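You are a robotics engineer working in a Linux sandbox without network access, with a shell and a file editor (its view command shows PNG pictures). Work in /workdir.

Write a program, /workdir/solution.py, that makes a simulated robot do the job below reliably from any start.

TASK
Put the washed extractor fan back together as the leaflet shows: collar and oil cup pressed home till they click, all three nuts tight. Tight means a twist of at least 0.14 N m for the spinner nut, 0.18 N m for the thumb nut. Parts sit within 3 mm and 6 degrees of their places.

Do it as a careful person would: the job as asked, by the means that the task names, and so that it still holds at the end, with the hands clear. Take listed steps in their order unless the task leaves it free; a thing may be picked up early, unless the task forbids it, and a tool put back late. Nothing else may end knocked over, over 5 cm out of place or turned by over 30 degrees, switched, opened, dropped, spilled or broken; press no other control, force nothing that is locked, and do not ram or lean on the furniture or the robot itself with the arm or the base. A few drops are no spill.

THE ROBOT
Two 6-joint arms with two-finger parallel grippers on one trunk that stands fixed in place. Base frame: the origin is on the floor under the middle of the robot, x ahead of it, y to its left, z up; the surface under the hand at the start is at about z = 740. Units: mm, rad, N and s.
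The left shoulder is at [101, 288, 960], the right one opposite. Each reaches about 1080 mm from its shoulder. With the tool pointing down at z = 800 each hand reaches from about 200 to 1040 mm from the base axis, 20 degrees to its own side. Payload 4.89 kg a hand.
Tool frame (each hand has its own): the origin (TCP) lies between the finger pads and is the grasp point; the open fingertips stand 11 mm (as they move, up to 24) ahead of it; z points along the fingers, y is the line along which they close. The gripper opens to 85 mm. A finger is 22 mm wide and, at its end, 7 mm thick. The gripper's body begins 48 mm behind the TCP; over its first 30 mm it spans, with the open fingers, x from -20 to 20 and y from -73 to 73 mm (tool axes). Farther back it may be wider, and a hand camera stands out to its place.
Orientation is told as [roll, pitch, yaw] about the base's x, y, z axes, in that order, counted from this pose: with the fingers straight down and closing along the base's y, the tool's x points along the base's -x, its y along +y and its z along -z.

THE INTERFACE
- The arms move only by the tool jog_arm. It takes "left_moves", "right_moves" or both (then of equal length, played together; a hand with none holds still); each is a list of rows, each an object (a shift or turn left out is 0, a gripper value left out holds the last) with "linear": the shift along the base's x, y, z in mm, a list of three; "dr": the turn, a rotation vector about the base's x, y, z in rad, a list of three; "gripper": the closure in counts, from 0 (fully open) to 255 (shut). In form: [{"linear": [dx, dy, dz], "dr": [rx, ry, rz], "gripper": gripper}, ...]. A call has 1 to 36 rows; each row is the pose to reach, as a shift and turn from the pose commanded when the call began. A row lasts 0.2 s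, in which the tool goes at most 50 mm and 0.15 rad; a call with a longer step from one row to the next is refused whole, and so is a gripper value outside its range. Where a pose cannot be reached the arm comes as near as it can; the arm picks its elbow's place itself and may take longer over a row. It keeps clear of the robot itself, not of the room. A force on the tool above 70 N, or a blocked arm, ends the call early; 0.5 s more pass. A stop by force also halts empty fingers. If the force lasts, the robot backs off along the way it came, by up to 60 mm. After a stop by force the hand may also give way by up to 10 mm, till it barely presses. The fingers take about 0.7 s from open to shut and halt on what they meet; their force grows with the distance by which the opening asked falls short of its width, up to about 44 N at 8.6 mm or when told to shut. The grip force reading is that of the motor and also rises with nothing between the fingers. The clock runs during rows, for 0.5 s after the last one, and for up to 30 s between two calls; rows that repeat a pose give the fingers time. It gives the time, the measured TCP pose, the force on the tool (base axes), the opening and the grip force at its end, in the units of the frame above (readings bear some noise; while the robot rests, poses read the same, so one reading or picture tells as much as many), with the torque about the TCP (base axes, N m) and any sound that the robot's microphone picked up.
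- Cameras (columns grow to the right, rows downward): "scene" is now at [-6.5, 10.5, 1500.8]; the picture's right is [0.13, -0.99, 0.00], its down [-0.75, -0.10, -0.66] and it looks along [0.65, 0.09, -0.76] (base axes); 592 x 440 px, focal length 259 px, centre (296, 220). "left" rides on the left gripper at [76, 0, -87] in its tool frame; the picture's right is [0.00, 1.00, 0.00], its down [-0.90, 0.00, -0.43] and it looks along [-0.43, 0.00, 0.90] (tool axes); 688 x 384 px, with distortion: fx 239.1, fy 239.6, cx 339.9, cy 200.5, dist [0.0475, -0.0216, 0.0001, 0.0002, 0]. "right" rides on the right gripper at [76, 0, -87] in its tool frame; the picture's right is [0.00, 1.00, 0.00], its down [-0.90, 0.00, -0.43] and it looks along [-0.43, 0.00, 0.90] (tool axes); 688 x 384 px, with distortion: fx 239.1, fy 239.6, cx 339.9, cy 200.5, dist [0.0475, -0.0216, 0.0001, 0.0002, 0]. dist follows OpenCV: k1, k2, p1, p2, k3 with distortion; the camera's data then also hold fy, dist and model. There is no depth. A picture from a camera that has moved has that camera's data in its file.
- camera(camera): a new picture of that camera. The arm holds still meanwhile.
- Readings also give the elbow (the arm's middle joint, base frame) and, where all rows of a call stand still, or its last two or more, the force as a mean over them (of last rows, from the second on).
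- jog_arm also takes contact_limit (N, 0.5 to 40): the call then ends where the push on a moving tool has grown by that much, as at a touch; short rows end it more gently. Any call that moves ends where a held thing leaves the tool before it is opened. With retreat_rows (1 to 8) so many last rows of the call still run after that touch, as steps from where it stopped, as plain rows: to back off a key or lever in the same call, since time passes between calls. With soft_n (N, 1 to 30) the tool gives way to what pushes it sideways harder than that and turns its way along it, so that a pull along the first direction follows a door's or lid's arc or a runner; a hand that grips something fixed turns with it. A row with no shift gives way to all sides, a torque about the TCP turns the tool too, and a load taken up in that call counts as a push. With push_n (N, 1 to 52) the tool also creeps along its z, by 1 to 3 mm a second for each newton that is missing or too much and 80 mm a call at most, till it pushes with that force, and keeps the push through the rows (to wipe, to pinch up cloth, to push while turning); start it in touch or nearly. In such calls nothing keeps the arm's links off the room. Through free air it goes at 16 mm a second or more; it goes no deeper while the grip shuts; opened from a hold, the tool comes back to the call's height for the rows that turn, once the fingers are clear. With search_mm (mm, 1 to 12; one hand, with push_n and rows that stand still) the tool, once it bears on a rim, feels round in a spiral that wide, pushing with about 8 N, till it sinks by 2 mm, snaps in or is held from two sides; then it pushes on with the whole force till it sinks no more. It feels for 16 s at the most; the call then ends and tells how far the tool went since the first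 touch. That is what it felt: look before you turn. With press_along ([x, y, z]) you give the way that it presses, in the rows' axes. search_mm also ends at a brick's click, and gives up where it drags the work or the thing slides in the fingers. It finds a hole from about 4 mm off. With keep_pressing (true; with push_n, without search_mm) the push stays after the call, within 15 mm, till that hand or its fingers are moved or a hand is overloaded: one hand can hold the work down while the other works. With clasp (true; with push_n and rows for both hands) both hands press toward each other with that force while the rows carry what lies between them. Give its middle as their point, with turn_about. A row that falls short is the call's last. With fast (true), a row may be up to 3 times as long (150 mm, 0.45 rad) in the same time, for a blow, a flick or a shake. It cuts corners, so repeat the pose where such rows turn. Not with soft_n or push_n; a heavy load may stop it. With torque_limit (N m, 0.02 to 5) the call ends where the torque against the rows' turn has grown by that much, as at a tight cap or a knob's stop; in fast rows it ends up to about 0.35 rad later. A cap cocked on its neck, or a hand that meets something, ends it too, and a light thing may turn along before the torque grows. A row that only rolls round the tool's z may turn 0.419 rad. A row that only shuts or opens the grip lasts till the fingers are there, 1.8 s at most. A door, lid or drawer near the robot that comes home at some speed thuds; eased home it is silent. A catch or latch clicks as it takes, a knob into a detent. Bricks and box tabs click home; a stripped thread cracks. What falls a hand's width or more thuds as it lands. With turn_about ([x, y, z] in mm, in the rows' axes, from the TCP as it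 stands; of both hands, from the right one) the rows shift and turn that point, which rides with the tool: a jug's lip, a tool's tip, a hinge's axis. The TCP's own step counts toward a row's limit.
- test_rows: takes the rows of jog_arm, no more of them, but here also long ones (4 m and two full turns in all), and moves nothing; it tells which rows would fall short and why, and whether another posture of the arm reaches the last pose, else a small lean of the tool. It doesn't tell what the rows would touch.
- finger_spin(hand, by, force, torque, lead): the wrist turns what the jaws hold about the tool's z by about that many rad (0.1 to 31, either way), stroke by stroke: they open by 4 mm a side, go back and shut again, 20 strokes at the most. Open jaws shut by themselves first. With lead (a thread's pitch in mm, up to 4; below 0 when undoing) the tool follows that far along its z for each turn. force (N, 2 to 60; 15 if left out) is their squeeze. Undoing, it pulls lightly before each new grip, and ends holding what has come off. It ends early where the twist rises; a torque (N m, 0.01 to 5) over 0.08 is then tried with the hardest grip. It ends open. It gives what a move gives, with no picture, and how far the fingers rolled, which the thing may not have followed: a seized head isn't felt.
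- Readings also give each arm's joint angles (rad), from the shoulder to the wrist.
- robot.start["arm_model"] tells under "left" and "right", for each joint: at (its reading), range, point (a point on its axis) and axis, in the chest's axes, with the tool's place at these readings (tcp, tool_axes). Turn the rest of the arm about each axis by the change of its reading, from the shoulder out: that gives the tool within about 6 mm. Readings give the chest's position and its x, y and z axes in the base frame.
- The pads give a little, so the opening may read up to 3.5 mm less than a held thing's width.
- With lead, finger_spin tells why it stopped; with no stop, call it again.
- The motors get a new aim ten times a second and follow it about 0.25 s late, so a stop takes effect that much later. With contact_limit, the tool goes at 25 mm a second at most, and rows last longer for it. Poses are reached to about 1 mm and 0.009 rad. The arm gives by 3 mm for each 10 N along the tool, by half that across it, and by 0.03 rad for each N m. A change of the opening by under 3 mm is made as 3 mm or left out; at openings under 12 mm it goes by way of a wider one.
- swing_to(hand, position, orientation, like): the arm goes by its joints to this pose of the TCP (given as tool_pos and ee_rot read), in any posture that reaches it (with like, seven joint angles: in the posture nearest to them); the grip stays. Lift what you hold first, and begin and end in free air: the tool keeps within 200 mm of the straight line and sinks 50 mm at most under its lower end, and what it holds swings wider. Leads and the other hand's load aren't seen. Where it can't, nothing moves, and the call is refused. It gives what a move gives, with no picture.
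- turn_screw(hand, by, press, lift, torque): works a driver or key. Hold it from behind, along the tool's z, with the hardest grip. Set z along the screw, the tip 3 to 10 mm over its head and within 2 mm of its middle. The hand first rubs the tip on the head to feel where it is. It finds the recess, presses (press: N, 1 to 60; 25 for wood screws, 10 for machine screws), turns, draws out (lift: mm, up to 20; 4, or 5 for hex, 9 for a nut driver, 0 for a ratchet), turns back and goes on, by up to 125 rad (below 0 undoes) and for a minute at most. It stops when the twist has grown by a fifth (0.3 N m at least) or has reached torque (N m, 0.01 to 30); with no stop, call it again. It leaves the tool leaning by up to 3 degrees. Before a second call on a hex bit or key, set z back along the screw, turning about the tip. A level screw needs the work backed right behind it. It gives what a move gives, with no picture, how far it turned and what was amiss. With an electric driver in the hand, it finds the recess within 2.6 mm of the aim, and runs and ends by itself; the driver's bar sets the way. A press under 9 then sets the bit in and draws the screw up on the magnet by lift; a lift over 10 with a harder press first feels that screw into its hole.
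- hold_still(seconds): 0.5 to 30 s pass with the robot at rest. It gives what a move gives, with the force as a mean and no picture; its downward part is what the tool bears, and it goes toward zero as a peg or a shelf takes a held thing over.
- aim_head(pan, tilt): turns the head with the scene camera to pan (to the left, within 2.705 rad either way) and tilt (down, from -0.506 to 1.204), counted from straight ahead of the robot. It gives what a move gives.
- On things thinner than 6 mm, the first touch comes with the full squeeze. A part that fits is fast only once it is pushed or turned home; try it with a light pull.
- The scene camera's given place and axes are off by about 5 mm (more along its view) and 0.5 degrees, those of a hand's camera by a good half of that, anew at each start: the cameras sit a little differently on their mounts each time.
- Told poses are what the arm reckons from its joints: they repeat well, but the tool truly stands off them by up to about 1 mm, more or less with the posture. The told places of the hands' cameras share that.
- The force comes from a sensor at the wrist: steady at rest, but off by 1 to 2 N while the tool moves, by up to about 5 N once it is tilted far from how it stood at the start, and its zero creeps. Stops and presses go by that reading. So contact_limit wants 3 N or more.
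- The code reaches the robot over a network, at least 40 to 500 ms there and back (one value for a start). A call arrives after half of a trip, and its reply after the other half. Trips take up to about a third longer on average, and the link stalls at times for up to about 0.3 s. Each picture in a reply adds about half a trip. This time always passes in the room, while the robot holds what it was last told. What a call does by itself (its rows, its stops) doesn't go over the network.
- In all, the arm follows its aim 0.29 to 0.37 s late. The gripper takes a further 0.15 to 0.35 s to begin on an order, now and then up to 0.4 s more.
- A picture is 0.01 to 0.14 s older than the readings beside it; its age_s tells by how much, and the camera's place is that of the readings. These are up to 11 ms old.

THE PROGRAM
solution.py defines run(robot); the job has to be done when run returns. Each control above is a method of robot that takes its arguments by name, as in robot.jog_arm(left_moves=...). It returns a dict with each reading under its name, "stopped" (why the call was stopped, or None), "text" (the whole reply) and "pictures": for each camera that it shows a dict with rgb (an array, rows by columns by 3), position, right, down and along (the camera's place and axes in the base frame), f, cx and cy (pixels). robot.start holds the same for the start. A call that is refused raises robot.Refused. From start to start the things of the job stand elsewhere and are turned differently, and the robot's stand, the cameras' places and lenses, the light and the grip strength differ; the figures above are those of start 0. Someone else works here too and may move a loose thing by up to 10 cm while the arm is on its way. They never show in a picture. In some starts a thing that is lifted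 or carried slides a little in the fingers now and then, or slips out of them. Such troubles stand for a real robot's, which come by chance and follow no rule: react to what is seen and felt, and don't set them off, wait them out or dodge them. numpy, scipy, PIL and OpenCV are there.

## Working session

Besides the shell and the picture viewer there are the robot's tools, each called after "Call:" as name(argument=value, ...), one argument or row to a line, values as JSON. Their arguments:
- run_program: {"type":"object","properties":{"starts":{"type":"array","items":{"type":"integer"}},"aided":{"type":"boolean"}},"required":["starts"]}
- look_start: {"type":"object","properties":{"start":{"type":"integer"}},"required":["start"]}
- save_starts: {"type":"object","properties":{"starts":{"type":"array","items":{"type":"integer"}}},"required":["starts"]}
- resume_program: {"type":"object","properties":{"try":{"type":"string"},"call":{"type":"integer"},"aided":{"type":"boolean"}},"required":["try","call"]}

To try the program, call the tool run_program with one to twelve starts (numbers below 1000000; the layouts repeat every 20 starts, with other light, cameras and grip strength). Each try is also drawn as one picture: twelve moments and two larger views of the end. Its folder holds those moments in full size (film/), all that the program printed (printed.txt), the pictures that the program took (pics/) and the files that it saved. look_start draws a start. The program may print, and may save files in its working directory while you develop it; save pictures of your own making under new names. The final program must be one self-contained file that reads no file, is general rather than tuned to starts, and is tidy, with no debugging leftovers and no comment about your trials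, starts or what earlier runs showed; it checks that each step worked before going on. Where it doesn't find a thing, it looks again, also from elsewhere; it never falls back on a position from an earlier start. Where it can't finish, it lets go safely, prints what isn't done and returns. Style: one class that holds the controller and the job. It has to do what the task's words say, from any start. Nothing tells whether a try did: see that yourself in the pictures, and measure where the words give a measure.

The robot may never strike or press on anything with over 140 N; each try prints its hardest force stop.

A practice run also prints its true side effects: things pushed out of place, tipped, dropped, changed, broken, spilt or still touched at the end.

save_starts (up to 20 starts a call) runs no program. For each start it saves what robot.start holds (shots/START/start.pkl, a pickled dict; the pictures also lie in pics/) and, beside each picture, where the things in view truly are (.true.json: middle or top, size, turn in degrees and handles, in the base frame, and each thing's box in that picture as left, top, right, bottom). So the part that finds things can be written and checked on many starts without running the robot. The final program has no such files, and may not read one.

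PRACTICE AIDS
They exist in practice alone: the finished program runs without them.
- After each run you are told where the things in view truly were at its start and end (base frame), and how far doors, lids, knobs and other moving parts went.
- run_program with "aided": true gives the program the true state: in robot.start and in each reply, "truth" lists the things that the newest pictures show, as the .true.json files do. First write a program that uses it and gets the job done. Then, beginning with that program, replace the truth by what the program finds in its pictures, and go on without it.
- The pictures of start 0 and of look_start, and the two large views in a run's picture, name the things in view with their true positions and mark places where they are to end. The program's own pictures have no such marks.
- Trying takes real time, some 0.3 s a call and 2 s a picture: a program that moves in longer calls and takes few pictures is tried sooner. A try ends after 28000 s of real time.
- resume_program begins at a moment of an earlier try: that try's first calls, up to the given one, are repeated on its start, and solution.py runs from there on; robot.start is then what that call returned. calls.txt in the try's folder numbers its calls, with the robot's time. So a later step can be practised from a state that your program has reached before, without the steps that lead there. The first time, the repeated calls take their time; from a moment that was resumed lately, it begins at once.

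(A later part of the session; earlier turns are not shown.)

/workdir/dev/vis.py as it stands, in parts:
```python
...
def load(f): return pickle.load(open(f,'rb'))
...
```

```bash
cd /workdir; ls; ls dev runs runs/009_start2; cat dev/base.py; cat dev/vis.py; cat dev/fit0.py; cat dev/mont.py; cat dev/e7.py
```

```text
dev
pics
runs
shots
solution.py
start0
dev:
base.py
e1.py
e2.py
e3.py
e4.py
e5.py
e6.py
e7.py
fit0.py
m1.pkl
m1.py
m2.py
mont.py
vis.py

runs:
002_start0
003_start0
004_start0
005_start0
006_start0
007_start0
009_start11
009_start13
009_start14
009_start17
009_start18
009_start19
009_start2
009_start5
009_start8

runs/009_start2:
Fl0.pkl
Fl1.pkl
Fl2.pkl
Fr0.pkl
Fr1.pkl
Fr2.pkl
calls.txt
collar0.pkl
cup0.pkl
film
film.png
guard0.pkl
pics
printed.txt
propeller0.pkl
sL0.pkl
sL1.pkl
sR0.pkl
sR1.pkl
solution.py
spinner0.pkl
thumb0.pkl
thumb1.pkl
truth.pk
import numpy as np, cv2, pickle
from scipy.spatial.transform import Rotation as Rot
R0=np.diag([-1.,1,-1])
class B:
    def __init__(s,robot):
        s.r=robot; s.last=robot.start; s.n=0
        s.cmd={h:s.meas(h) for h in ('left','right')}
    def meas(s,h):
        return np.array(s.last[h+'_tool_pos'],float), Rot.from_euler('xyz',s.last[h+'_ee_rot'])
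    def call(s,name,show=False,**k):
        d=getattr(s.r,name)(**k)
        if 'left_tool_pos' in d: s.last=d
        if show or d.get('stopped'): s.say(d,name)
        return d
    def sync(s,h):
        s.cmd[h]=s.meas(h)
    def move(s,h,p=None,rot=None,grip=None,step=40,astep=0.14,hold=0,show=False,**k):
        p0,r0=s.cmd[h]
        p=p0 if p is None else np.array(p,float)
        r=r0 if rot is None else (rot if isinstance(rot,Rot) else Rot.from_euler('xyz',rot))
        dv=(r*r0.inv()).as_rotvec(); dp=p-p0
        n=max(1,int(np.ceil(np.linalg.norm(dp)/step)),int(np.ceil(np.linalg.norm(dv)/astep)))
        assert n+hold<=36,n
        rows=[{'linear':list(map(float,dp*min(i,n)/n)),'dr':list(map(float,dv*min(i,n)/n))} for i in range(1,n+1+hold)]
        if grip is not None:
            for w in rows: w['gripper']=grip
        d=s.call('jog_arm',show=show,**{h+'_moves':rows},**k)
        s.cmd[h]=(p,r)
        if d.get('stopped') or k: s.sync(h)
        return d
    def pic(s,c,name):
        d=s.r.camera(camera=c)
        P=d['pictures'][c]
        pickle.dump({'pic':P,'truth':d.get('truth'),'pose':{h:(s.last[h+'_tool_pos'],s.last[h+'_ee_rot']) for h in ('left','right')}},open(name+'.pkl','wb'))
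        cv2.imwrite(name+'.png',P['rgb'][...,::-1])
        return P
    def st(s,h,tag=''):
        d=s.last
        print(tag,'t',d['time'],'p',d[h+'_tool_pos'],'r',d[h+'_ee_rot'],'F',d[h+'_ft_force'],'M',d[h+'_moment'],'w',d[h+'_grip_width'],'gf',d[h+'_gripper_force'], 'stop',d.get('stopped'))
    def go(s,h,p,rot=None,grip=None,tol=0.25,**k):
        s.sync(h); tr=s.cmd[h][1] if rot is None else Rot.from_euler('xyz',rot)
        s.move(h,p,tr,grip,**k)
        for i in range(2):
            s.sync(h)
            if np.linalg.norm(s.cmd[h][0]-p)<tol: break
            s.move(h,p,tr,hold=1)
    def say(s,d,tag=''):
        keep=[l for l in d['text'].split('\n') if not any(l.startswith(w) for w in ('left_','right_','chest','head pan','time')) and 'joints allow' not in l]
        print('   ',tag,keep,{k:v for k,v in d.items() if k not in s.r.start and 'joints allow' not in k})
    def still(s,h,n,grip=None,**k):
        rows=[({'linear':[0,0,0]} if grip is None else {'gripper':grip}) for i in range(n)]
        d=s.call('jog_arm',**{h+'_moves':rows},**k); s.say(d,str(k)); s.st(h); s.sync(h); return d
    def tr(s,*names):
        for t in s.last.get('truth',[]):
            if t['name'] in names: print('      T',t['name'],t['centre'],t['yaw'],t['tilt'],t['foot_top_z'])
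def ahead(w): return 11+57*(np.sqrt(1-(0.636-(85-w)/114)**2)-0.772)
def cnt(w): return int(round(255*(1-w/85)))
def settle(b,h,p,yaw=0,grip=None):
    p=np.array(p,float)
    b.move(h,p+[0,0,14],[0,0,yaw],grip); b.move(h,p+[0,0,7],[0,0,yaw],step=3.5,hold=1); b.sync(h); b.move(h,p,[0,0,yaw],step=3.5,hold=1)
def pick(b,h,xy,ztip,w,yaw=0):
    b.move(h,[*b.cmd[h][0][:2],910]);b.move(h,[*xy,910],[0,0,yaw],cnt(w+20))
    settle(b,h,[*xy,ztip+ahead(w)],yaw); b.st(h,'at')
    b.still(h,1,255)
    b.move(h,[*xy,910]);b.st(h,'lift')
_say=B.say
def say(s,d,tag=''):
    keep=[l[:200] for l in d['text'].split('\n') if not any(l.startswith(w) for w in ('left_','right_','chest','head pan','time')) and 'joints allow' not in l and 'truth' not in l]
    print('   ',tag,keep,[v for k,v in d.items() if k.endswith('mean force')])
B.say=say
import numpy as np, cv2, pickle
def load(f): return pickle.load(open(f,'rb'))
def project(P,X):
    X=np.asarray(X,float); d=X-np.array(P['position'])
    z=d@np.array(P['along']); x=d@np.array(P['right'])/z; y=d@np.array(P['down'])/z
    if 'dist' in P:
        k1,k2,p1,p2,k3=P['dist']; r2=x*x+y*y; g=1+k1*r2+k2*r2*r2+k3*r2**3
        x,y=x*g+2*p1*x*y+p2*(r2+2*x*x), y*g+p1*(r2+2*y*y)+2*p2*x*y
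    return np.stack([P['f']*x+P['cx'],P.get('fy',P['f'])*y+P['cy']],-1)
def ortho(P,c,z,half,res,yaw=0):
    n=int(2*half/res); a=(np.arange(n)-n/2+.5)*res
    u,v=np.meshgrid(a,-a); cs,sn=np.cos(yaw),np.sin(yaw)
    X=np.stack([c[0]+cs*u-sn*v,c[1]+sn*u+cs*v,np.full_like(u,z)],-1)
    m=(project(P,X)-0.5).astype(np.float32)
    return cv2.remap(P['rgb'],m[...,0],m[...,1],cv2.INTER_CUBIC)
def grid(im,half,res,step=10):
    im=im.copy(); n=im.shape[0]
    for k in range(-int(half//step),int(half//step)+1):
        q=int(round(n/2+k*step/res))
        for l in range(-int(half//step),int(half//step)+1):
            r=int(round(n/2+l*step/res))
            cv2.circle(im,(q,r),2 if (k%5==0 and l%5==0) else 1,(255,0,0) if (k%5 or l%5) else (0,0,255),-1)
    return im
def save(f,im): cv2.imwrite(f,im[...,::-1])
from vis import *
from scipy.spatial.transform import Rotation as Rot
from scipy.optimize import least_squares
from scipy.ndimage import map_coordinates, gaussian_filter1d
def corr(P,m):
    A=np.array([P['right'],P['down'],P['along']]).T
    U,_,V=np.linalg.svd(A);A=U@V
    Q=dict(P); Q['position']=np.array(P['position'])+A@m[:3]
    A2=A@Rot.from_rotvec(m[3:]*0.005).as_matrix()
    Q['right'],Q['down'],Q['along']=A2.T
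    return Q
def circle(c,z,r,n=60,a0=0,a1=2*np.pi):
    a=a0+(np.arange(n)+.5)/n*(a1-a0)
    X=np.stack([c[0]+r*np.cos(a),c[1]+r*np.sin(a),np.full(n,z,float)],1); T=np.stack([-np.sin(a),np.cos(a),0*a],1)
    return X,T
def line(a,b,n):
    a,b=np.array(a,float),np.array(b,float);t=(np.arange(n)+.5)[:,None]/n
    return a+(b-a)*t,np.tile((b-a)/np.linalg.norm(b-a),(n,1))
def search(P,X,T,rng):
    u=project(P,X);t=project(P,X+T*.5)-u;t/=np.linalg.norm(t,axis=1)[:,None];n=np.stack([t[:,1],-t[:,0]],1)
    s=np.arange(-rng-2,rng+2.01,.25)
    prof=0
    for k in (-1,0,1):
        q=(u[:,None]+n[:,None]*s[None,:,None]+k*t[:,None]-.5).astype(np.float32)
        prof=prof+cv2.remap(P['rgb'].astype(np.float32),q[...,0],q[...,1],cv2.INTER_LINEAR)/3
    g=np.linalg.norm(gaussian_filter1d(prof,2.4,axis=1,order=1),axis=2)*4
    gg=g[:,8:-8];i=gg.argmax(1)+8;r=np.arange(len(u))
    a,b,c=g[r,i-1],g[r,i],g[r,i+1]
    ok=(b>=a)&(b>=c)&(b>4)&(u[:,0]>5)&(u[:,0]<683)&(u[:,1]>5)&(u[:,1]<379)&(prof.sum(2).min(1)>0)
    d=s[i]+.25*.5*(a-c)/np.minimum(a-2*b+c,-1e-6)
    return u+n*d[:,None],n,ok
def fit(views,model,x0,rngs=(6,3,2,1.5,1.5),prior=None,m0=np.zeros(6),mw=0.3):
    x=np.r_[m0,x0].astype(float)
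    for rng in rngs:
        obs=[]
        for P in views:
            Q=corr(P,x[:6]);obs.append(search(Q,*model(x[6:],Q),rng))
        def res(x):
            o=[]
            for P,(u,n,ok) in zip(views,obs):
                Q=corr(P,x[:6]);o.append(((project(Q,model(x[6:],Q)[0])-u)*n).sum(1)[ok])
            o.append((x[:6]-m0)*mw)
            return np.concatenate(o)
        r=least_squares(res,x,loss='cauchy',f_scale=max(.25,rng/6),x_scale='jac');x=r.x
        print(rng,len(r.fun),np.median(np.abs(r.fun)).round(3),x.round(2))
    return x,obs
def cat(L): return np.vstack([a for a,b in L]),np.vstack([b for a,b in L])
def draw(P,X,k=3,box=None):
    im=cv2.resize(P['rgb'],None,fx=k,fy=k,interpolation=cv2.INTER_CUBIC)
    for u in project(P,X): cv2.circle(im,(int((u[0]*k-.5)*16),int((u[1]*k-.5)*16)),14,(255,0,0),-1,cv2.LINE_AA,4)
    if box is not None:
        u=project(P,box[0])*k;h=int(box[1]*k);im=np.pad(im,((h,h),(h,h),(0,0)))[int(u[1]):int(u[1])+2*h,int(u[0]):int(u[0])+2*h]
    return im[::-1,::-1]
np.set_printoptions(suppress=True,linewidth=200)
MOUNT=np.array([[0,1,0],[-.9026,0,-.4305],[-.4305,0,.9026]]).T
def viatcp(d,h):
    P=dict(d['pic']);A=np.array([P['right'],P['down'],P['along']]).T;R=A@MOUNT.T
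    P['position']=np.array(d['pose'][h][0])+R@[76,0,-87.];return P
import cv2,numpy as np,sys
d=sys.argv[1];names=sys.argv[2:]
ims=[cv2.putText(cv2.imread(f'{d}/{n}.png')[::-1,::-1].copy(),n,(5,375),0,.7,(0,0,255),2) for n in names]
while len(ims)%3: ims.append(np.zeros_like(ims[0]))
cv2.imwrite('/tmp/b.png',np.vstack([np.hstack(ims[i:i+3]) for i in range(0,len(ims),3)]))
def run(robot):
    b=B(robot)
    T=[]
    def note():
        for t in b.last.get('truth',[]):
            if not any(u['name']==t['name'] and np.hypot(*(np.array(u['centre'])-t['centre'])[:2])<3 for u in T): T.append(t)
    def pic(h,n):
        d=robot.camera(camera=h); b.last['truth']=d.get('truth',[]); note()
        pickle.dump({'pic':d['pictures'][h],'truth':d.get('truth'),'hand':h,'pose':{h:(b.last[h+'_tool_pos'],b.last[h+'_ee_rot']) for h in ('left','right')}},open(n+'.pkl','wb'))
    def mv(h,p,yaw=0,grip=None):
        b.move(h,p,[0,0,yaw],grip,hold=1)
        e=np.linalg.norm(b.meas(h)[0]-p)
        if e>2.5: print('SHORT',h,p,yaw,b.meas(h)[0],b.last['text'][-300:]); b.sync(h)
    note()
    for i,x in enumerate((420,680)):
        mv('left',[x,230,1080]);mv('right',[x,-230,1080]);pic('left',f'sL{i}');pic('right',f'sR{i}')
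    T0=list(T)
    get=lambda n:[t for t in T0 if t['name']==n]
    F=np.array(get('fan frame')[0]['centre'][:2])
    for h,o,sg in (('right','left',-1),('left','right',1)):
        mv(o,[480,-sg*520,1080]);mv(h,[*F,1050])
        for i,yaw in enumerate((-1.1,0,1.1)):
            mv(h,[*(F-25*np.array([np.cos(yaw),np.sin(yaw)])),950],yaw);pic(h,f'F{h[0]}{i}')
        for n in ('shaft collar','fan propeller','spinner nut','oil cup','fan guard','thumb nut'):
            for k,t in enumerate(get(n)):
                c=t['centre']
                if c[1]*sg>0:
                    mv(h,[*b.cmd[h][0][:2],950],0,cnt(55));mv(h,[*c[:2],950]);mv(h,[*c[:2],900 if 'guard' in n else 850]);pic(h,n.split()[-1 if 'nut' not in n else 0]+str(k))
        mv(h,[*b.cmd[h][0][:2],1050],0,0)
    pickle.dump(T,open('truth.pk','wb'))
    print([(t['name'],t['centre']) for t in T if t not in T0 and t['name'] in [u['name'] for u in T0]])
```

```bash
cd /workdir/dev; cat > mont2.py <<'E'
import cv2,numpy as np,sys,pickle
d=sys.argv[1];names=sys.argv[2:]
def L(n):
    f=n if '/' in n else f'{d}/{n}'
    return pickle.load(open(f+'.pkl','rb'))['pic']['rgb'][::-1,::-1,::-1].copy()
ims=[cv2.putText(L(n),n[-20:],(5,375),0,.7,(0,0,255),2) for n in names]
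while len(ims)%3: ims.append(np.zeros_like(ims[0]))
cv2.imwrite('/tmp/b.png',np.vstack([np.hstack(ims[i:i+3]) for i in range(0,len(ims),3)]))
E
ls ../runs/009_start2; python mont2.py ../runs/009_start2 sL0 sR0 sL1 sR1 Fr0 Fr1 collar0 propeller0 spinner0 cup0 guard0 thumb0; python -c "
import pickle
for t in pickle.load(open('../runs/009_start2/truth.pk','rb')): print({k:v for k,v in t.items()})" | cut -c1-330
```

```text
Fl0.pkl
Fl1.pkl
Fl2.pkl
Fr0.pkl
Fr1.pkl
Fr2.pkl
calls.txt
collar0.pkl
cup0.pkl
film
film.png
guard0.pkl
pics
printed.txt
propeller0.pkl
sL0.pkl
sL1.pkl
sR0.pkl
sR1.pkl
solution.py
spinner0.pkl
thumb0.pkl
thumb1.pkl
truth.pk
{'name': 'fan frame', 'centre': [596.0, 95.0, 785.0], 'size': [220.0, 220.0, 89.0], 'yaw': -85.0, 'tilt': 0, 'foot_top_z': [740.0, 829.0]}
{'name': 'fan propeller', 'centre': [663.0, -196.0, 756.0], 'size': [145.0, 143.0, 32.0], 'yaw': -33.0, 'tilt': 0, 'foot_top_z': [740.0, 772.0]}
{'name': 'fan guard', 'centre': [719.0, 361.0, 774.0], 'size': [205.0, 205.0, 68.0], 'yaw': -83.0, 'tilt': 0, 'foot_top_z': [740.0, 808.0]}
{'name': 'shaft collar', 'centre': [758.0, -29.0, 746.0], 'size': [28.0, 28.0, 12.0], 'yaw': -107.0, 'tilt': 0, 'foot_top_z': [740.0, 752.0]}
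{'name': 'spinner nut', 'centre': [426.0, 89.0, 753.0], 'size': [33.0, 33.0, 25.0], 'yaw': -75.0, 'tilt': 0, 'foot_top_z': [740.0, 765.0]}
{'name': 'oil cup', 'centre': [404.0, -274.0, 755.0], 'size': [30.0, 30.0, 30.0], 'yaw': -36.0, 'tilt': 0, 'foot_top_z': [740.0, 770.0]}
{'name': 'thumb nut', 'centre': [464.0, 290.0, 750.0], 'size': [27.0, 27.0, 20.0], 'yaw': 90.0, 'tilt': 0, 'foot_top_z': [740.0, 760.0]}
{'name': 'thumb nut', 'centre': [362.0, 75.0, 750.0], 'size': [27.0, 27.0, 20.0], 'yaw': 41.0, 'tilt': 0, 'foot_top_z': [740.0, 760.0]}
{'name': 'brass nut', 'centre': [507.0, 560.0, 749.0], 'size': [29.0, 29.0, 18.0], 'yaw': -90.0, 'tilt': 0, 'foot_top_z': [740.0, 758.0]}
{'name': 'brass nut', 'centre': [587.0, 560.0, 749.0], 'size': [29.0, 29.0, 18.0], 'yaw': -90.0, 'tilt': 0, 'foot_top_z': [740.0, 758.0]}
{'name': 'cross bar', 'centre': [547.0, 630.0, 748.0], 'size': [250.0, 32.0, 16.0], 'yaw': 0.0, 'tilt': 0, 'foot_top_z': [740.0, 756.0]}
{'name': 'radish round', 'centre': [422.0, 746.0, 757.0], 'size': [46.0, 46.0, 22.0], 'yaw': -90.0, 'tilt': 0, 'foot_top_z': [746.0, 768.0]}
{'name': 'chestnut dish', 'centre': [512.0, -440.0, 758.0], 'size': [46.0, 46.0, 37.0], 'yaw': -50.0, 'tilt': 0, 'foot_top_z': [740.0, 777.0]}
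{'name': 'lotus root dish', 'centre': [597.0, -440.0, 758.0], 'size': [46.0, 46.0, 37.0], 'yaw': -170.0, 'tilt': 0, 'foot_top_z': [740.0, 777.0]}
{'name': 'omelette dish', 'centre': [512.0, -525.0, 758.0], 'size': [46.0, 46.0, 37.0], 'yaw': 110.0, 'tilt': 0, 'foot_top_z': [740.0, 777.0]}
{'name': 'prawn dish', 'centre': [682.0, -440.0, 758.0], 'size': [46.0, 46.0, 37.0], 'yaw': 70.0, 'tilt': 0, 'foot_top_z': [740.0, 777.0]}
{'name': 'leaflet', 'centre': [891.0, -10.0, 873.0], 'size': [420.0, 193.0, 265.0], 'yaw': -90.0, 'tilt': 0, 'foot_top_z': [740.0, 1005.0]}
{'name': 'pea dish', 'centre': [682.0, -525.0, 758.0], 'size': [46.0, 46.0, 37.0], 'yaw': -10.0, 'tilt': 0, 'foot_top_z': [740.0, 777.0]}
{'name': 'roe dish', 'centre': [597.0, -525.0, 758.0], 'size': [46.0, 46.0, 37.0], 'yaw': -130.0, 'tilt': 0, 'foot_top_z': [740.0, 777.0]}
{'name': 'press tub', 'centre': [547.0, 820.0, 799.0], 'size': [250.0, 116.0, 119.0], 'yaw': -90.0, 'tilt': 0, 'foot_top_z': [740.0, 859.0]}
{'name': 'fish cake dish', 'centre': [512.0, -610.0, 758.0], 'size': [46.0, 46.0, 37.0], 'yaw': 30.0, 'tilt': 0, 'foot_top_z': [740.0, 777.0]}
{'name': 'bean dish', 'centre': [597.0, -610.0, 758.0], 'size': [46.0, 46.0, 37.0], 'yaw': -90.0, 'tilt': 0, 'foot_top_z': [740.0, 777.0]}
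```

View /tmp/b.png

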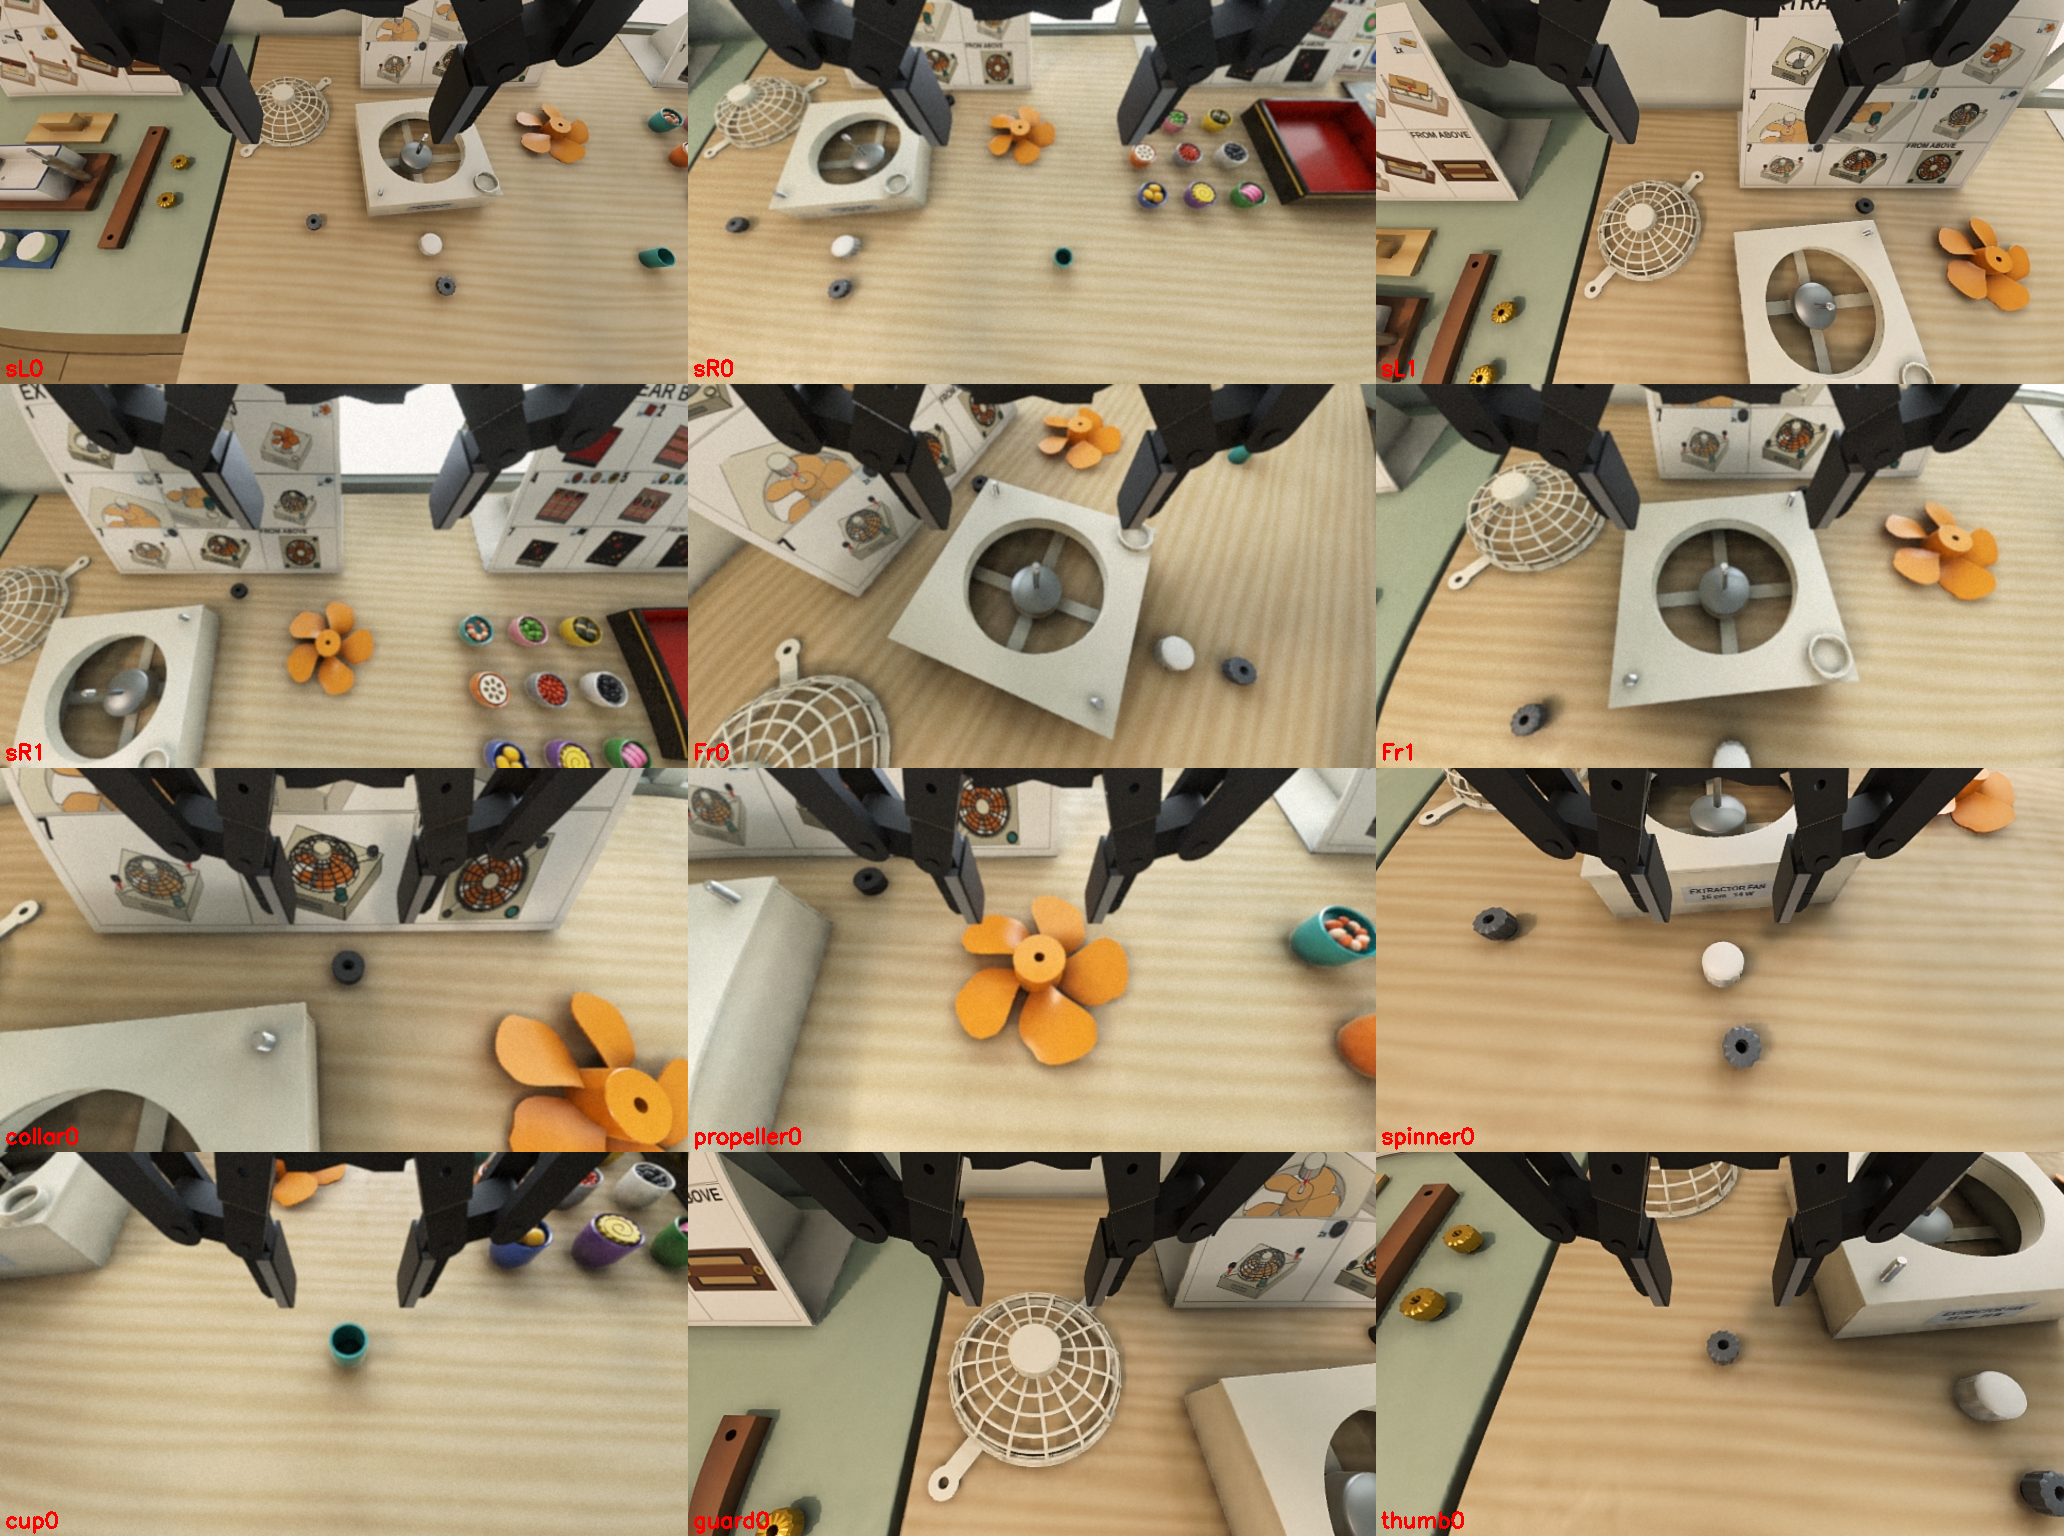

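```bash
cd /workdir/dev; R=../runs/009_start; python mont2.py x ${R}18/sL0 ${R}18/sR1 ${R}18/Fr1 ${R}14/sL1 ${R}14/sR0 ${R}14/Fl1 ${R}5/sL0 ${R}5/sR1 ${R}5/Fr1 ${R}17/sL1 ${R}11/sR0 ${R}19/Fl1
```

```text
(no output)
```

View /tmp/b.png

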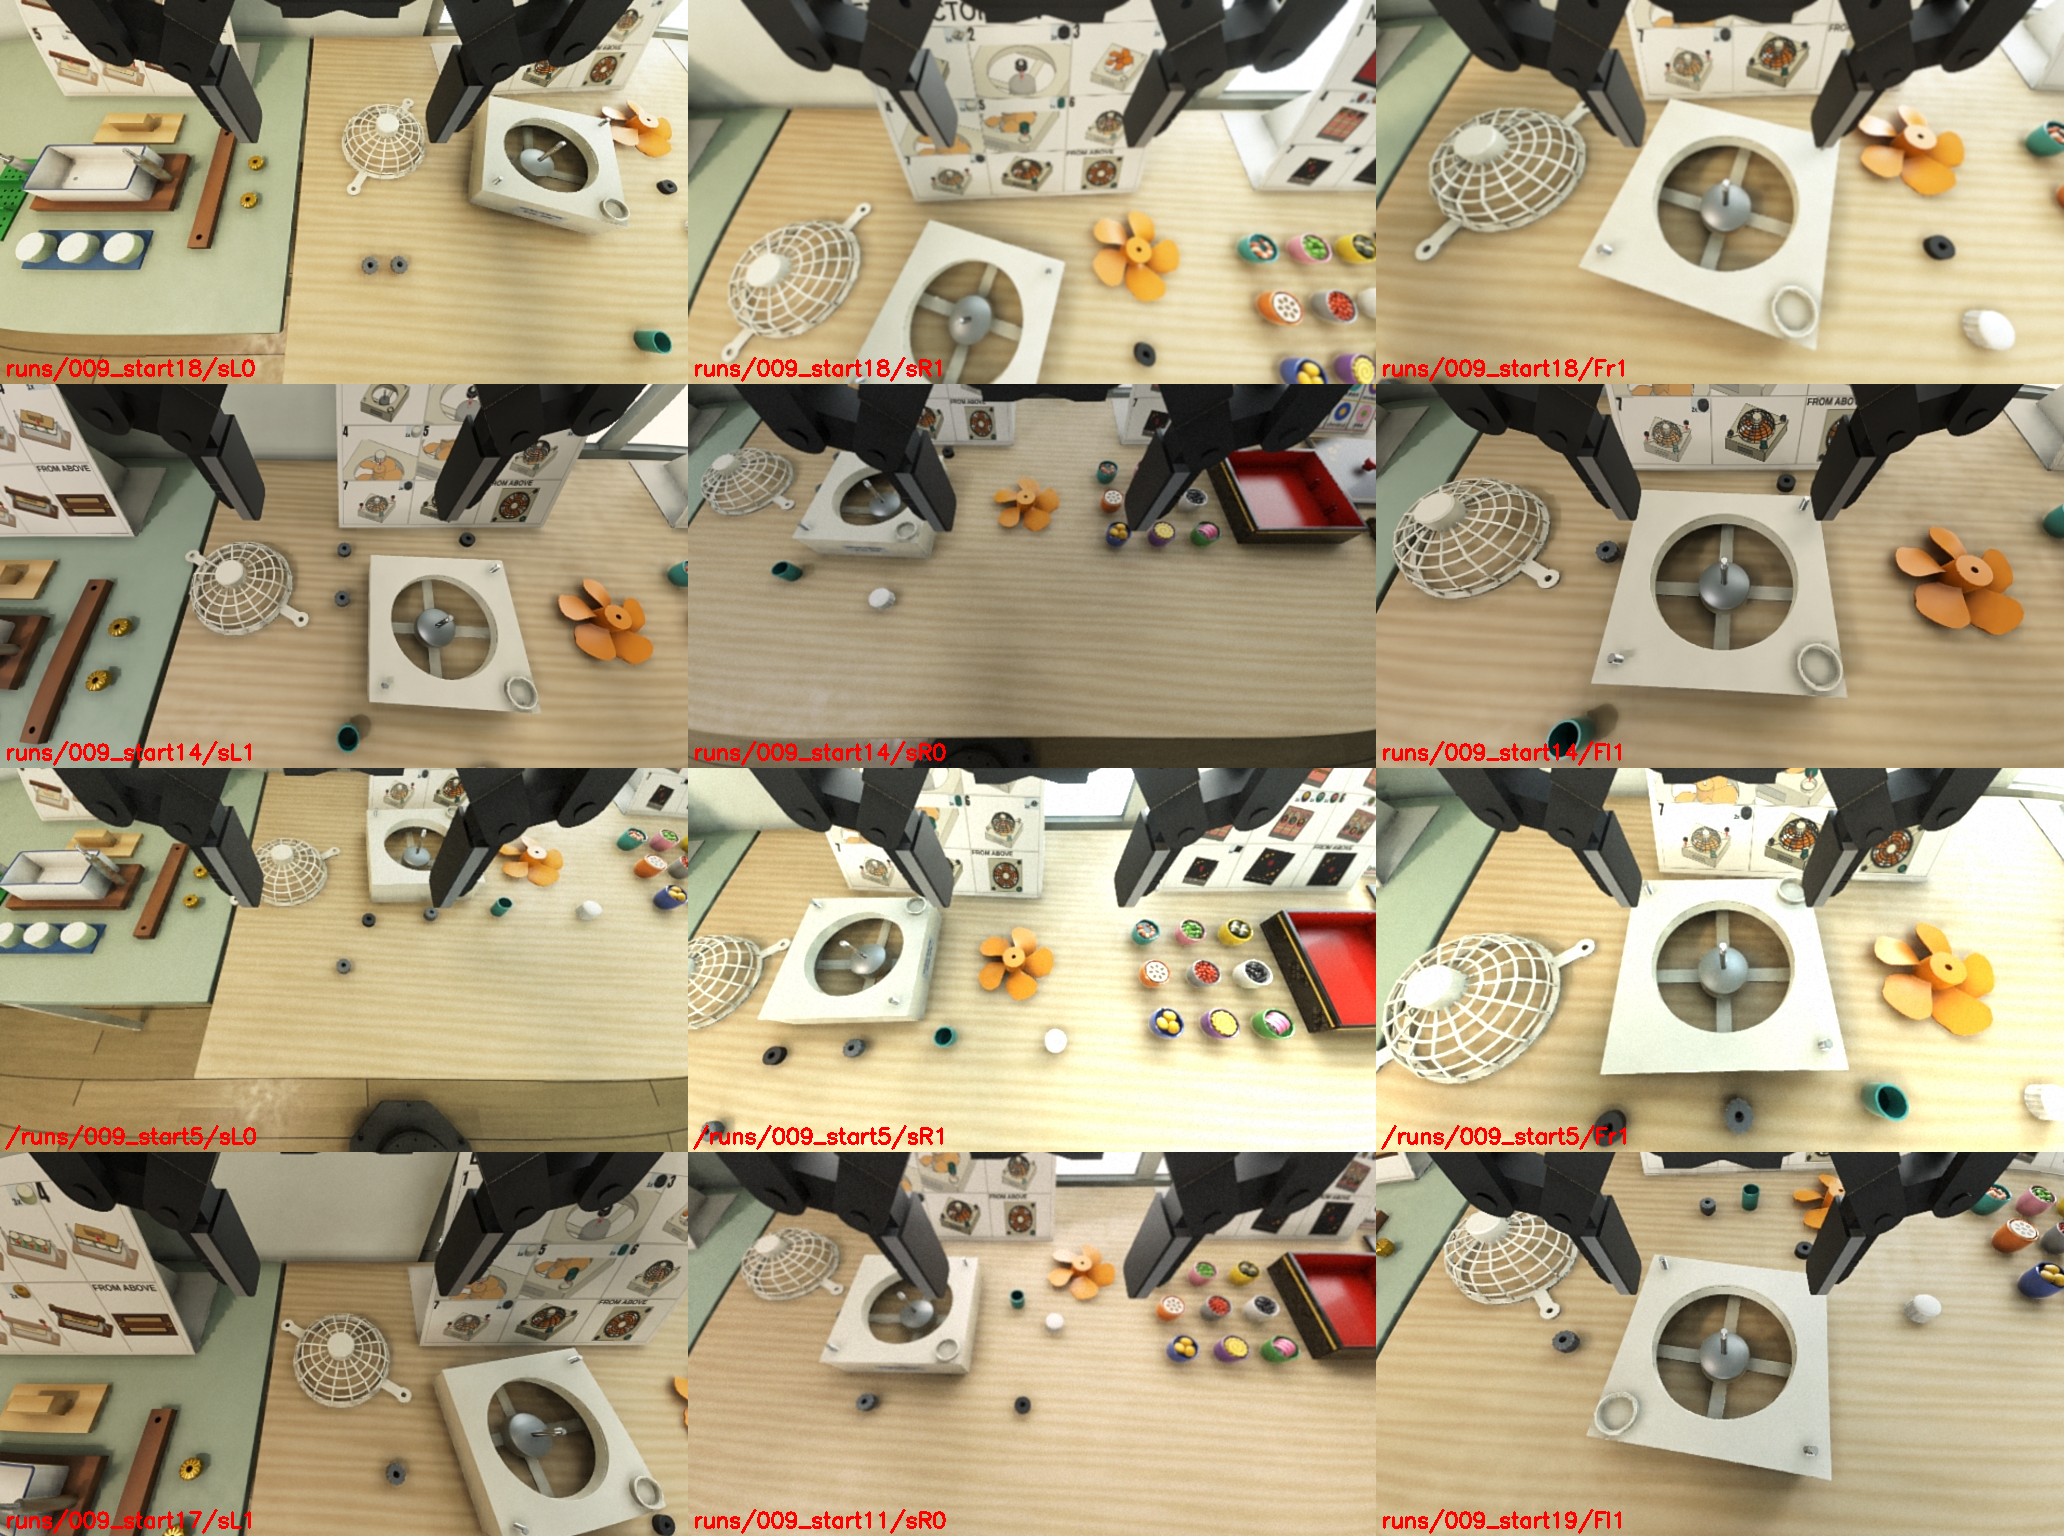

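```bash
cd /workdir; cat dev/e5.py dev/e6.py | head -90; python - <<'E'
import json,glob,numpy as np,pickle
for s in range(20):
    T={}
    for f in glob.glob(f'shots/{s}/pics/*.true.json'):
        J=json.load(open(f)); J=J if isinstance(J,list) else J.get('things',J)
        for t in J:
            T[(t['name'],tuple(t['centre']))]=t
    T=list(T.values())
    F=[t for t in T if t['name']=='fan frame'][0];L=[t for t in T if t['name']=='leaflet' and abs(t['centre'][1])<300]
    o=[]
    for t in T:
        if t['name'] in('shaft collar','spinner nut','oil cup','thumb nut'):
            a=np.radians(F['yaw']);d=np.array(t['centre'][:2])-F['centre'][:2];l=np.abs([d[0]*np.cos(a)+d[1]*np.sin(a),-d[0]*np.sin(a)+d[1]*np.cos(a)])-110
            o.append((round(np.linalg.norm(np.maximum(l,0))),round(L[0]['centre'][0]-96-t['centre'][0]) if L else 0))
    print(s,F['centre'][:2],F['yaw'],[(l['centre'][:2],l['yaw']) for l in L],o)
E
```

```text
def run(robot):
    b=B(robot)
    h='right'; C=[646.5,122.0]
    b.move('left',[500,550,1100])
    pick(b,h,[673.4,-84.7],741.5,28)
    b.move(h,[*C,910]);settle(b,h,[*C,858]);b.st(h,'over')
    d=b.move(h,[*C,790],step=5,contact_limit=8);b.st(h,'down')
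    b.still(h,10,push_n=32)
    b.still(h,2,cnt(50))
    pick(b,h,[672.2,-233.8],760.5,39);b.pic(h,'p0');b.tr('fan propeller')
    b.move(h,[*C,910]);b.pic(h,'p1');z=829+20.5+ahead(39)+5;settle(b,h,[*C,z]);b.st(h,'over');b.pic(h,'p2')
    d=b.move(h,[*C,z-55],step=5,contact_limit=5);b.st(h,'down');b.pic(h,'p3');b.tr('fan propeller')
    b.still(h,6,push_n=8)
    b.still(h,2,cnt(55))
    b.move(h,[*C,910]);b.pic(h,'p4');b.tr('fan propeller','fan frame')
    pick(b,h,[546,-89],746,32);b.pic(h,'s0');b.tr('spinner nut')
    b.move(h,[*C,910]);z=829+6+ahead(32)+5;settle(b,h,[*C,z]);b.st(h,'over');b.pic(h,'s1')
    d=b.move(h,[*C,z-25],step=2,contact_limit=4);b.st(h,'down');b.pic(h,'s2');b.tr('spinner nut')
    b.still(h,6,push_n=6);b.pic(h,'s3');b.tr('spinner nut')
    for i in range(5):
        d=b.call('finger_spin',hand=h,by=6.28,force=15,torque=0.18,lead=1.25,show=True);b.st(h);b.pic(h,f's{4+i}');b.tr('spinner nut','fan propeller','fan frame')
        if 'twist' in d['text']: break
def run(robot):
    b=B(robot)
    h='right'; C=np.array([646.5,122.0]); a=np.radians(-96.6); R=np.array([[np.cos(a),-np.sin(a)],[np.sin(a),np.cos(a)]])
    d=b.call('finger_spin',hand=h,by=15,force=15,torque=0.18,lead=1.25,show=True);b.st(h);b.pic(h,f's');b.tr('spinner nut','fan propeller','fan frame')
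    print(d['text'])
    b.sync(h)
    b.move(h,[*C,910],[0,0,0]);b.pic(h,'s1')
    pick(b,h,[434,109],754,30);b.pic(h,'o0');b.tr('oil cup')
    S=C+R@[87,-87]
    b.move(h,[*S,910]);z=808+14+ahead(30)+5;settle(b,h,[*S,z]);b.st(h,'over');b.pic(h,'o1')
    d=b.move(h,[*S,z-20],step=2,contact_limit=4);b.st(h,'down');b.pic(h,'o2');b.tr('oil cup')
    for f in (8,15,22,30):
        b.still(h,8,push_n=f)
    b.still(h,2,cnt(50));b.move(h,[*S,910]);b.pic(h,'o3');b.tr('oil cup','fan frame')
    b.move(h,[500,-300,1000])
    h='left'
    b.move(h,[700,420,1000]);b.move(h,[700,420,910])
    g=np.radians(152.13); tgt=a+np.pi/4
    dy=(tgt-g+np.pi/2)%np.pi-np.pi/2
    print('dy',dy)
    pick(b,h,[756.4,419.8],796,44,-dy/2);b.pic(h,'g0');b.tr('fan guard')
    b.move(h,[756.4,419.8,960]);b.move(h,[*C,960],[0,0,dy/2]);b.pic(h,'g1')
    z=820+56+ahead(44)+6;settle(b,h,[*C,z],dy/2);b.st(h,'over');b.pic(h,'g2');b.tr('fan guard')
    d=b.move(h,[*C,z-32],step=2,contact_limit=4);b.st(h,'down');b.pic(h,'g3');b.tr('fan guard')
    b.still(h,6,push_n=6)
    b.still(h,2,cnt(60));b.move(h,[*C,960]);b.pic(h,'g4');b.tr('fan guard','fan frame')
    pick(b,h,[480,244],744,27);b.pic(h,'t0');b.tr('thumb nut')
    S=C+R@[-90,-90]
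    b.move(h,[*S,910]);z=820+4+ahead(27)+5;settle(b,h,[*S,z]);b.st(h,'over');b.pic(h,'t1')
    d=b.move(h,[*S,z-20],step=2,contact_limit=4);b.st(h,'down');b.pic(h,'t2');b.tr('thumb nut')
    b.still(h,6,push_n=6);b.pic(h,'t3');b.tr('thumb nut')
    for i in range(2):
        d=b.call('finger_spin',hand=h,by=6.28,force=15,torque=0.22,lead=1.25,show=True);b.st(h);b.pic(h,f't{4+i}');b.tr('thumb nut','fan guard','fan frame')
0 [647.0, 122.0] -97.0 [([893.0, 54.0], -89.0)] [(92, 124), (112, 251), (100, 363), (71, 317), (158, 388)]
1 [643.0, -15.0] 6.0 [([885.0, -125.0], -88.0)] [(83, 339), (52, 301), (83, 301), (82, 349), (142, 382)]
2 [596.0, 95.0] -85.0 [] [(49, 0), (60, 0), (266, 0), (96, 0), (125, 0)]
3 [635.0, 54.0] -80.0 [([891.0, -13.0], -87.0)] [(97, 367), (218, 366), (91, 373), (183, 468), (181, 405)]
4 [730.0, 57.0] -83.0 [] [(55, 0), (251, 0), (53, 0), (224, 0), (102, 0)]
5 [775.0, 76.0] 1.0 [] [(47, 0), (227, 0), (55, 0), (39, 0), (163, 0)]
6 [726.0, -33.0] -90.0 [([996.0, -96.0], -91.0)] [(192, 353), (93, 273), (231, 452), (150, 434), (91, 375)]
7 [604.0, 42.0] -89.0 [([881.0, -7.0], -93.0)] [(159, 394), (98, 250), (77, 367), (64, 343), (40, 221)]
8 [530.0, -108.0] 170.0 [] [(55, 0), (120, 0), (77, 0), (70, 0), (86, 0)]
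9 [723.0, 23.0] -91.0 [([995.0, -78.0], -88.0)] [(85, 370), (62, 324), (147, 316), (38, 324), (60, 321)]
10 [657.0, -50.0] -90.0 [] [(69, 0), (35, 0), (87, 0), (42, 0), (160, 0)]
11 [583.0, -3.0] -91.0 [([891.0, -60.0], -90.0)] [(111, 378), (153, 224), (78, 173), (53, 374), (30, 210)]
12 [634.0, -3.0] 6.0 [([899.0, -149.0], -90.0)] [(153, 425), (106, 374), (190, 376), (217, 432), (194, 478)]
13 [595.0, 4.0] 58.0 [] [(72, 0), (229, 0), (111, 0), (182, 0), (96, 0)]
14 [684.0, 87.0] -93.0 [] [(74, 0), (88, 0), (52, 0), (47, 0), (59, 0)]
15 [668.0, -78.0] -7.0 [] [(296, 0), (168, 0), (155, 0), (170, 0), (185, 0)]
16 [771.0, 57.0] -85.0 [] [(79, 0), (125, 0), (135, 0), (71, 0), (124, 0)]
17 [633.0, -44.0] -80.0 [([883.0, -114.0], -90.0)] [(55, 276), (226, 270), (80, 327), (100, 208), (61, 321)]
18 [580.0, -133.0] -107.0 [] [(143, 0), (182, 0), (157, 0), (179, 0), (220, 0)]
19 [449.0, -139.0] 171.0 [] [(93, 0), (146, 0), (190, 0), (95, 0), (162, 0)]
```

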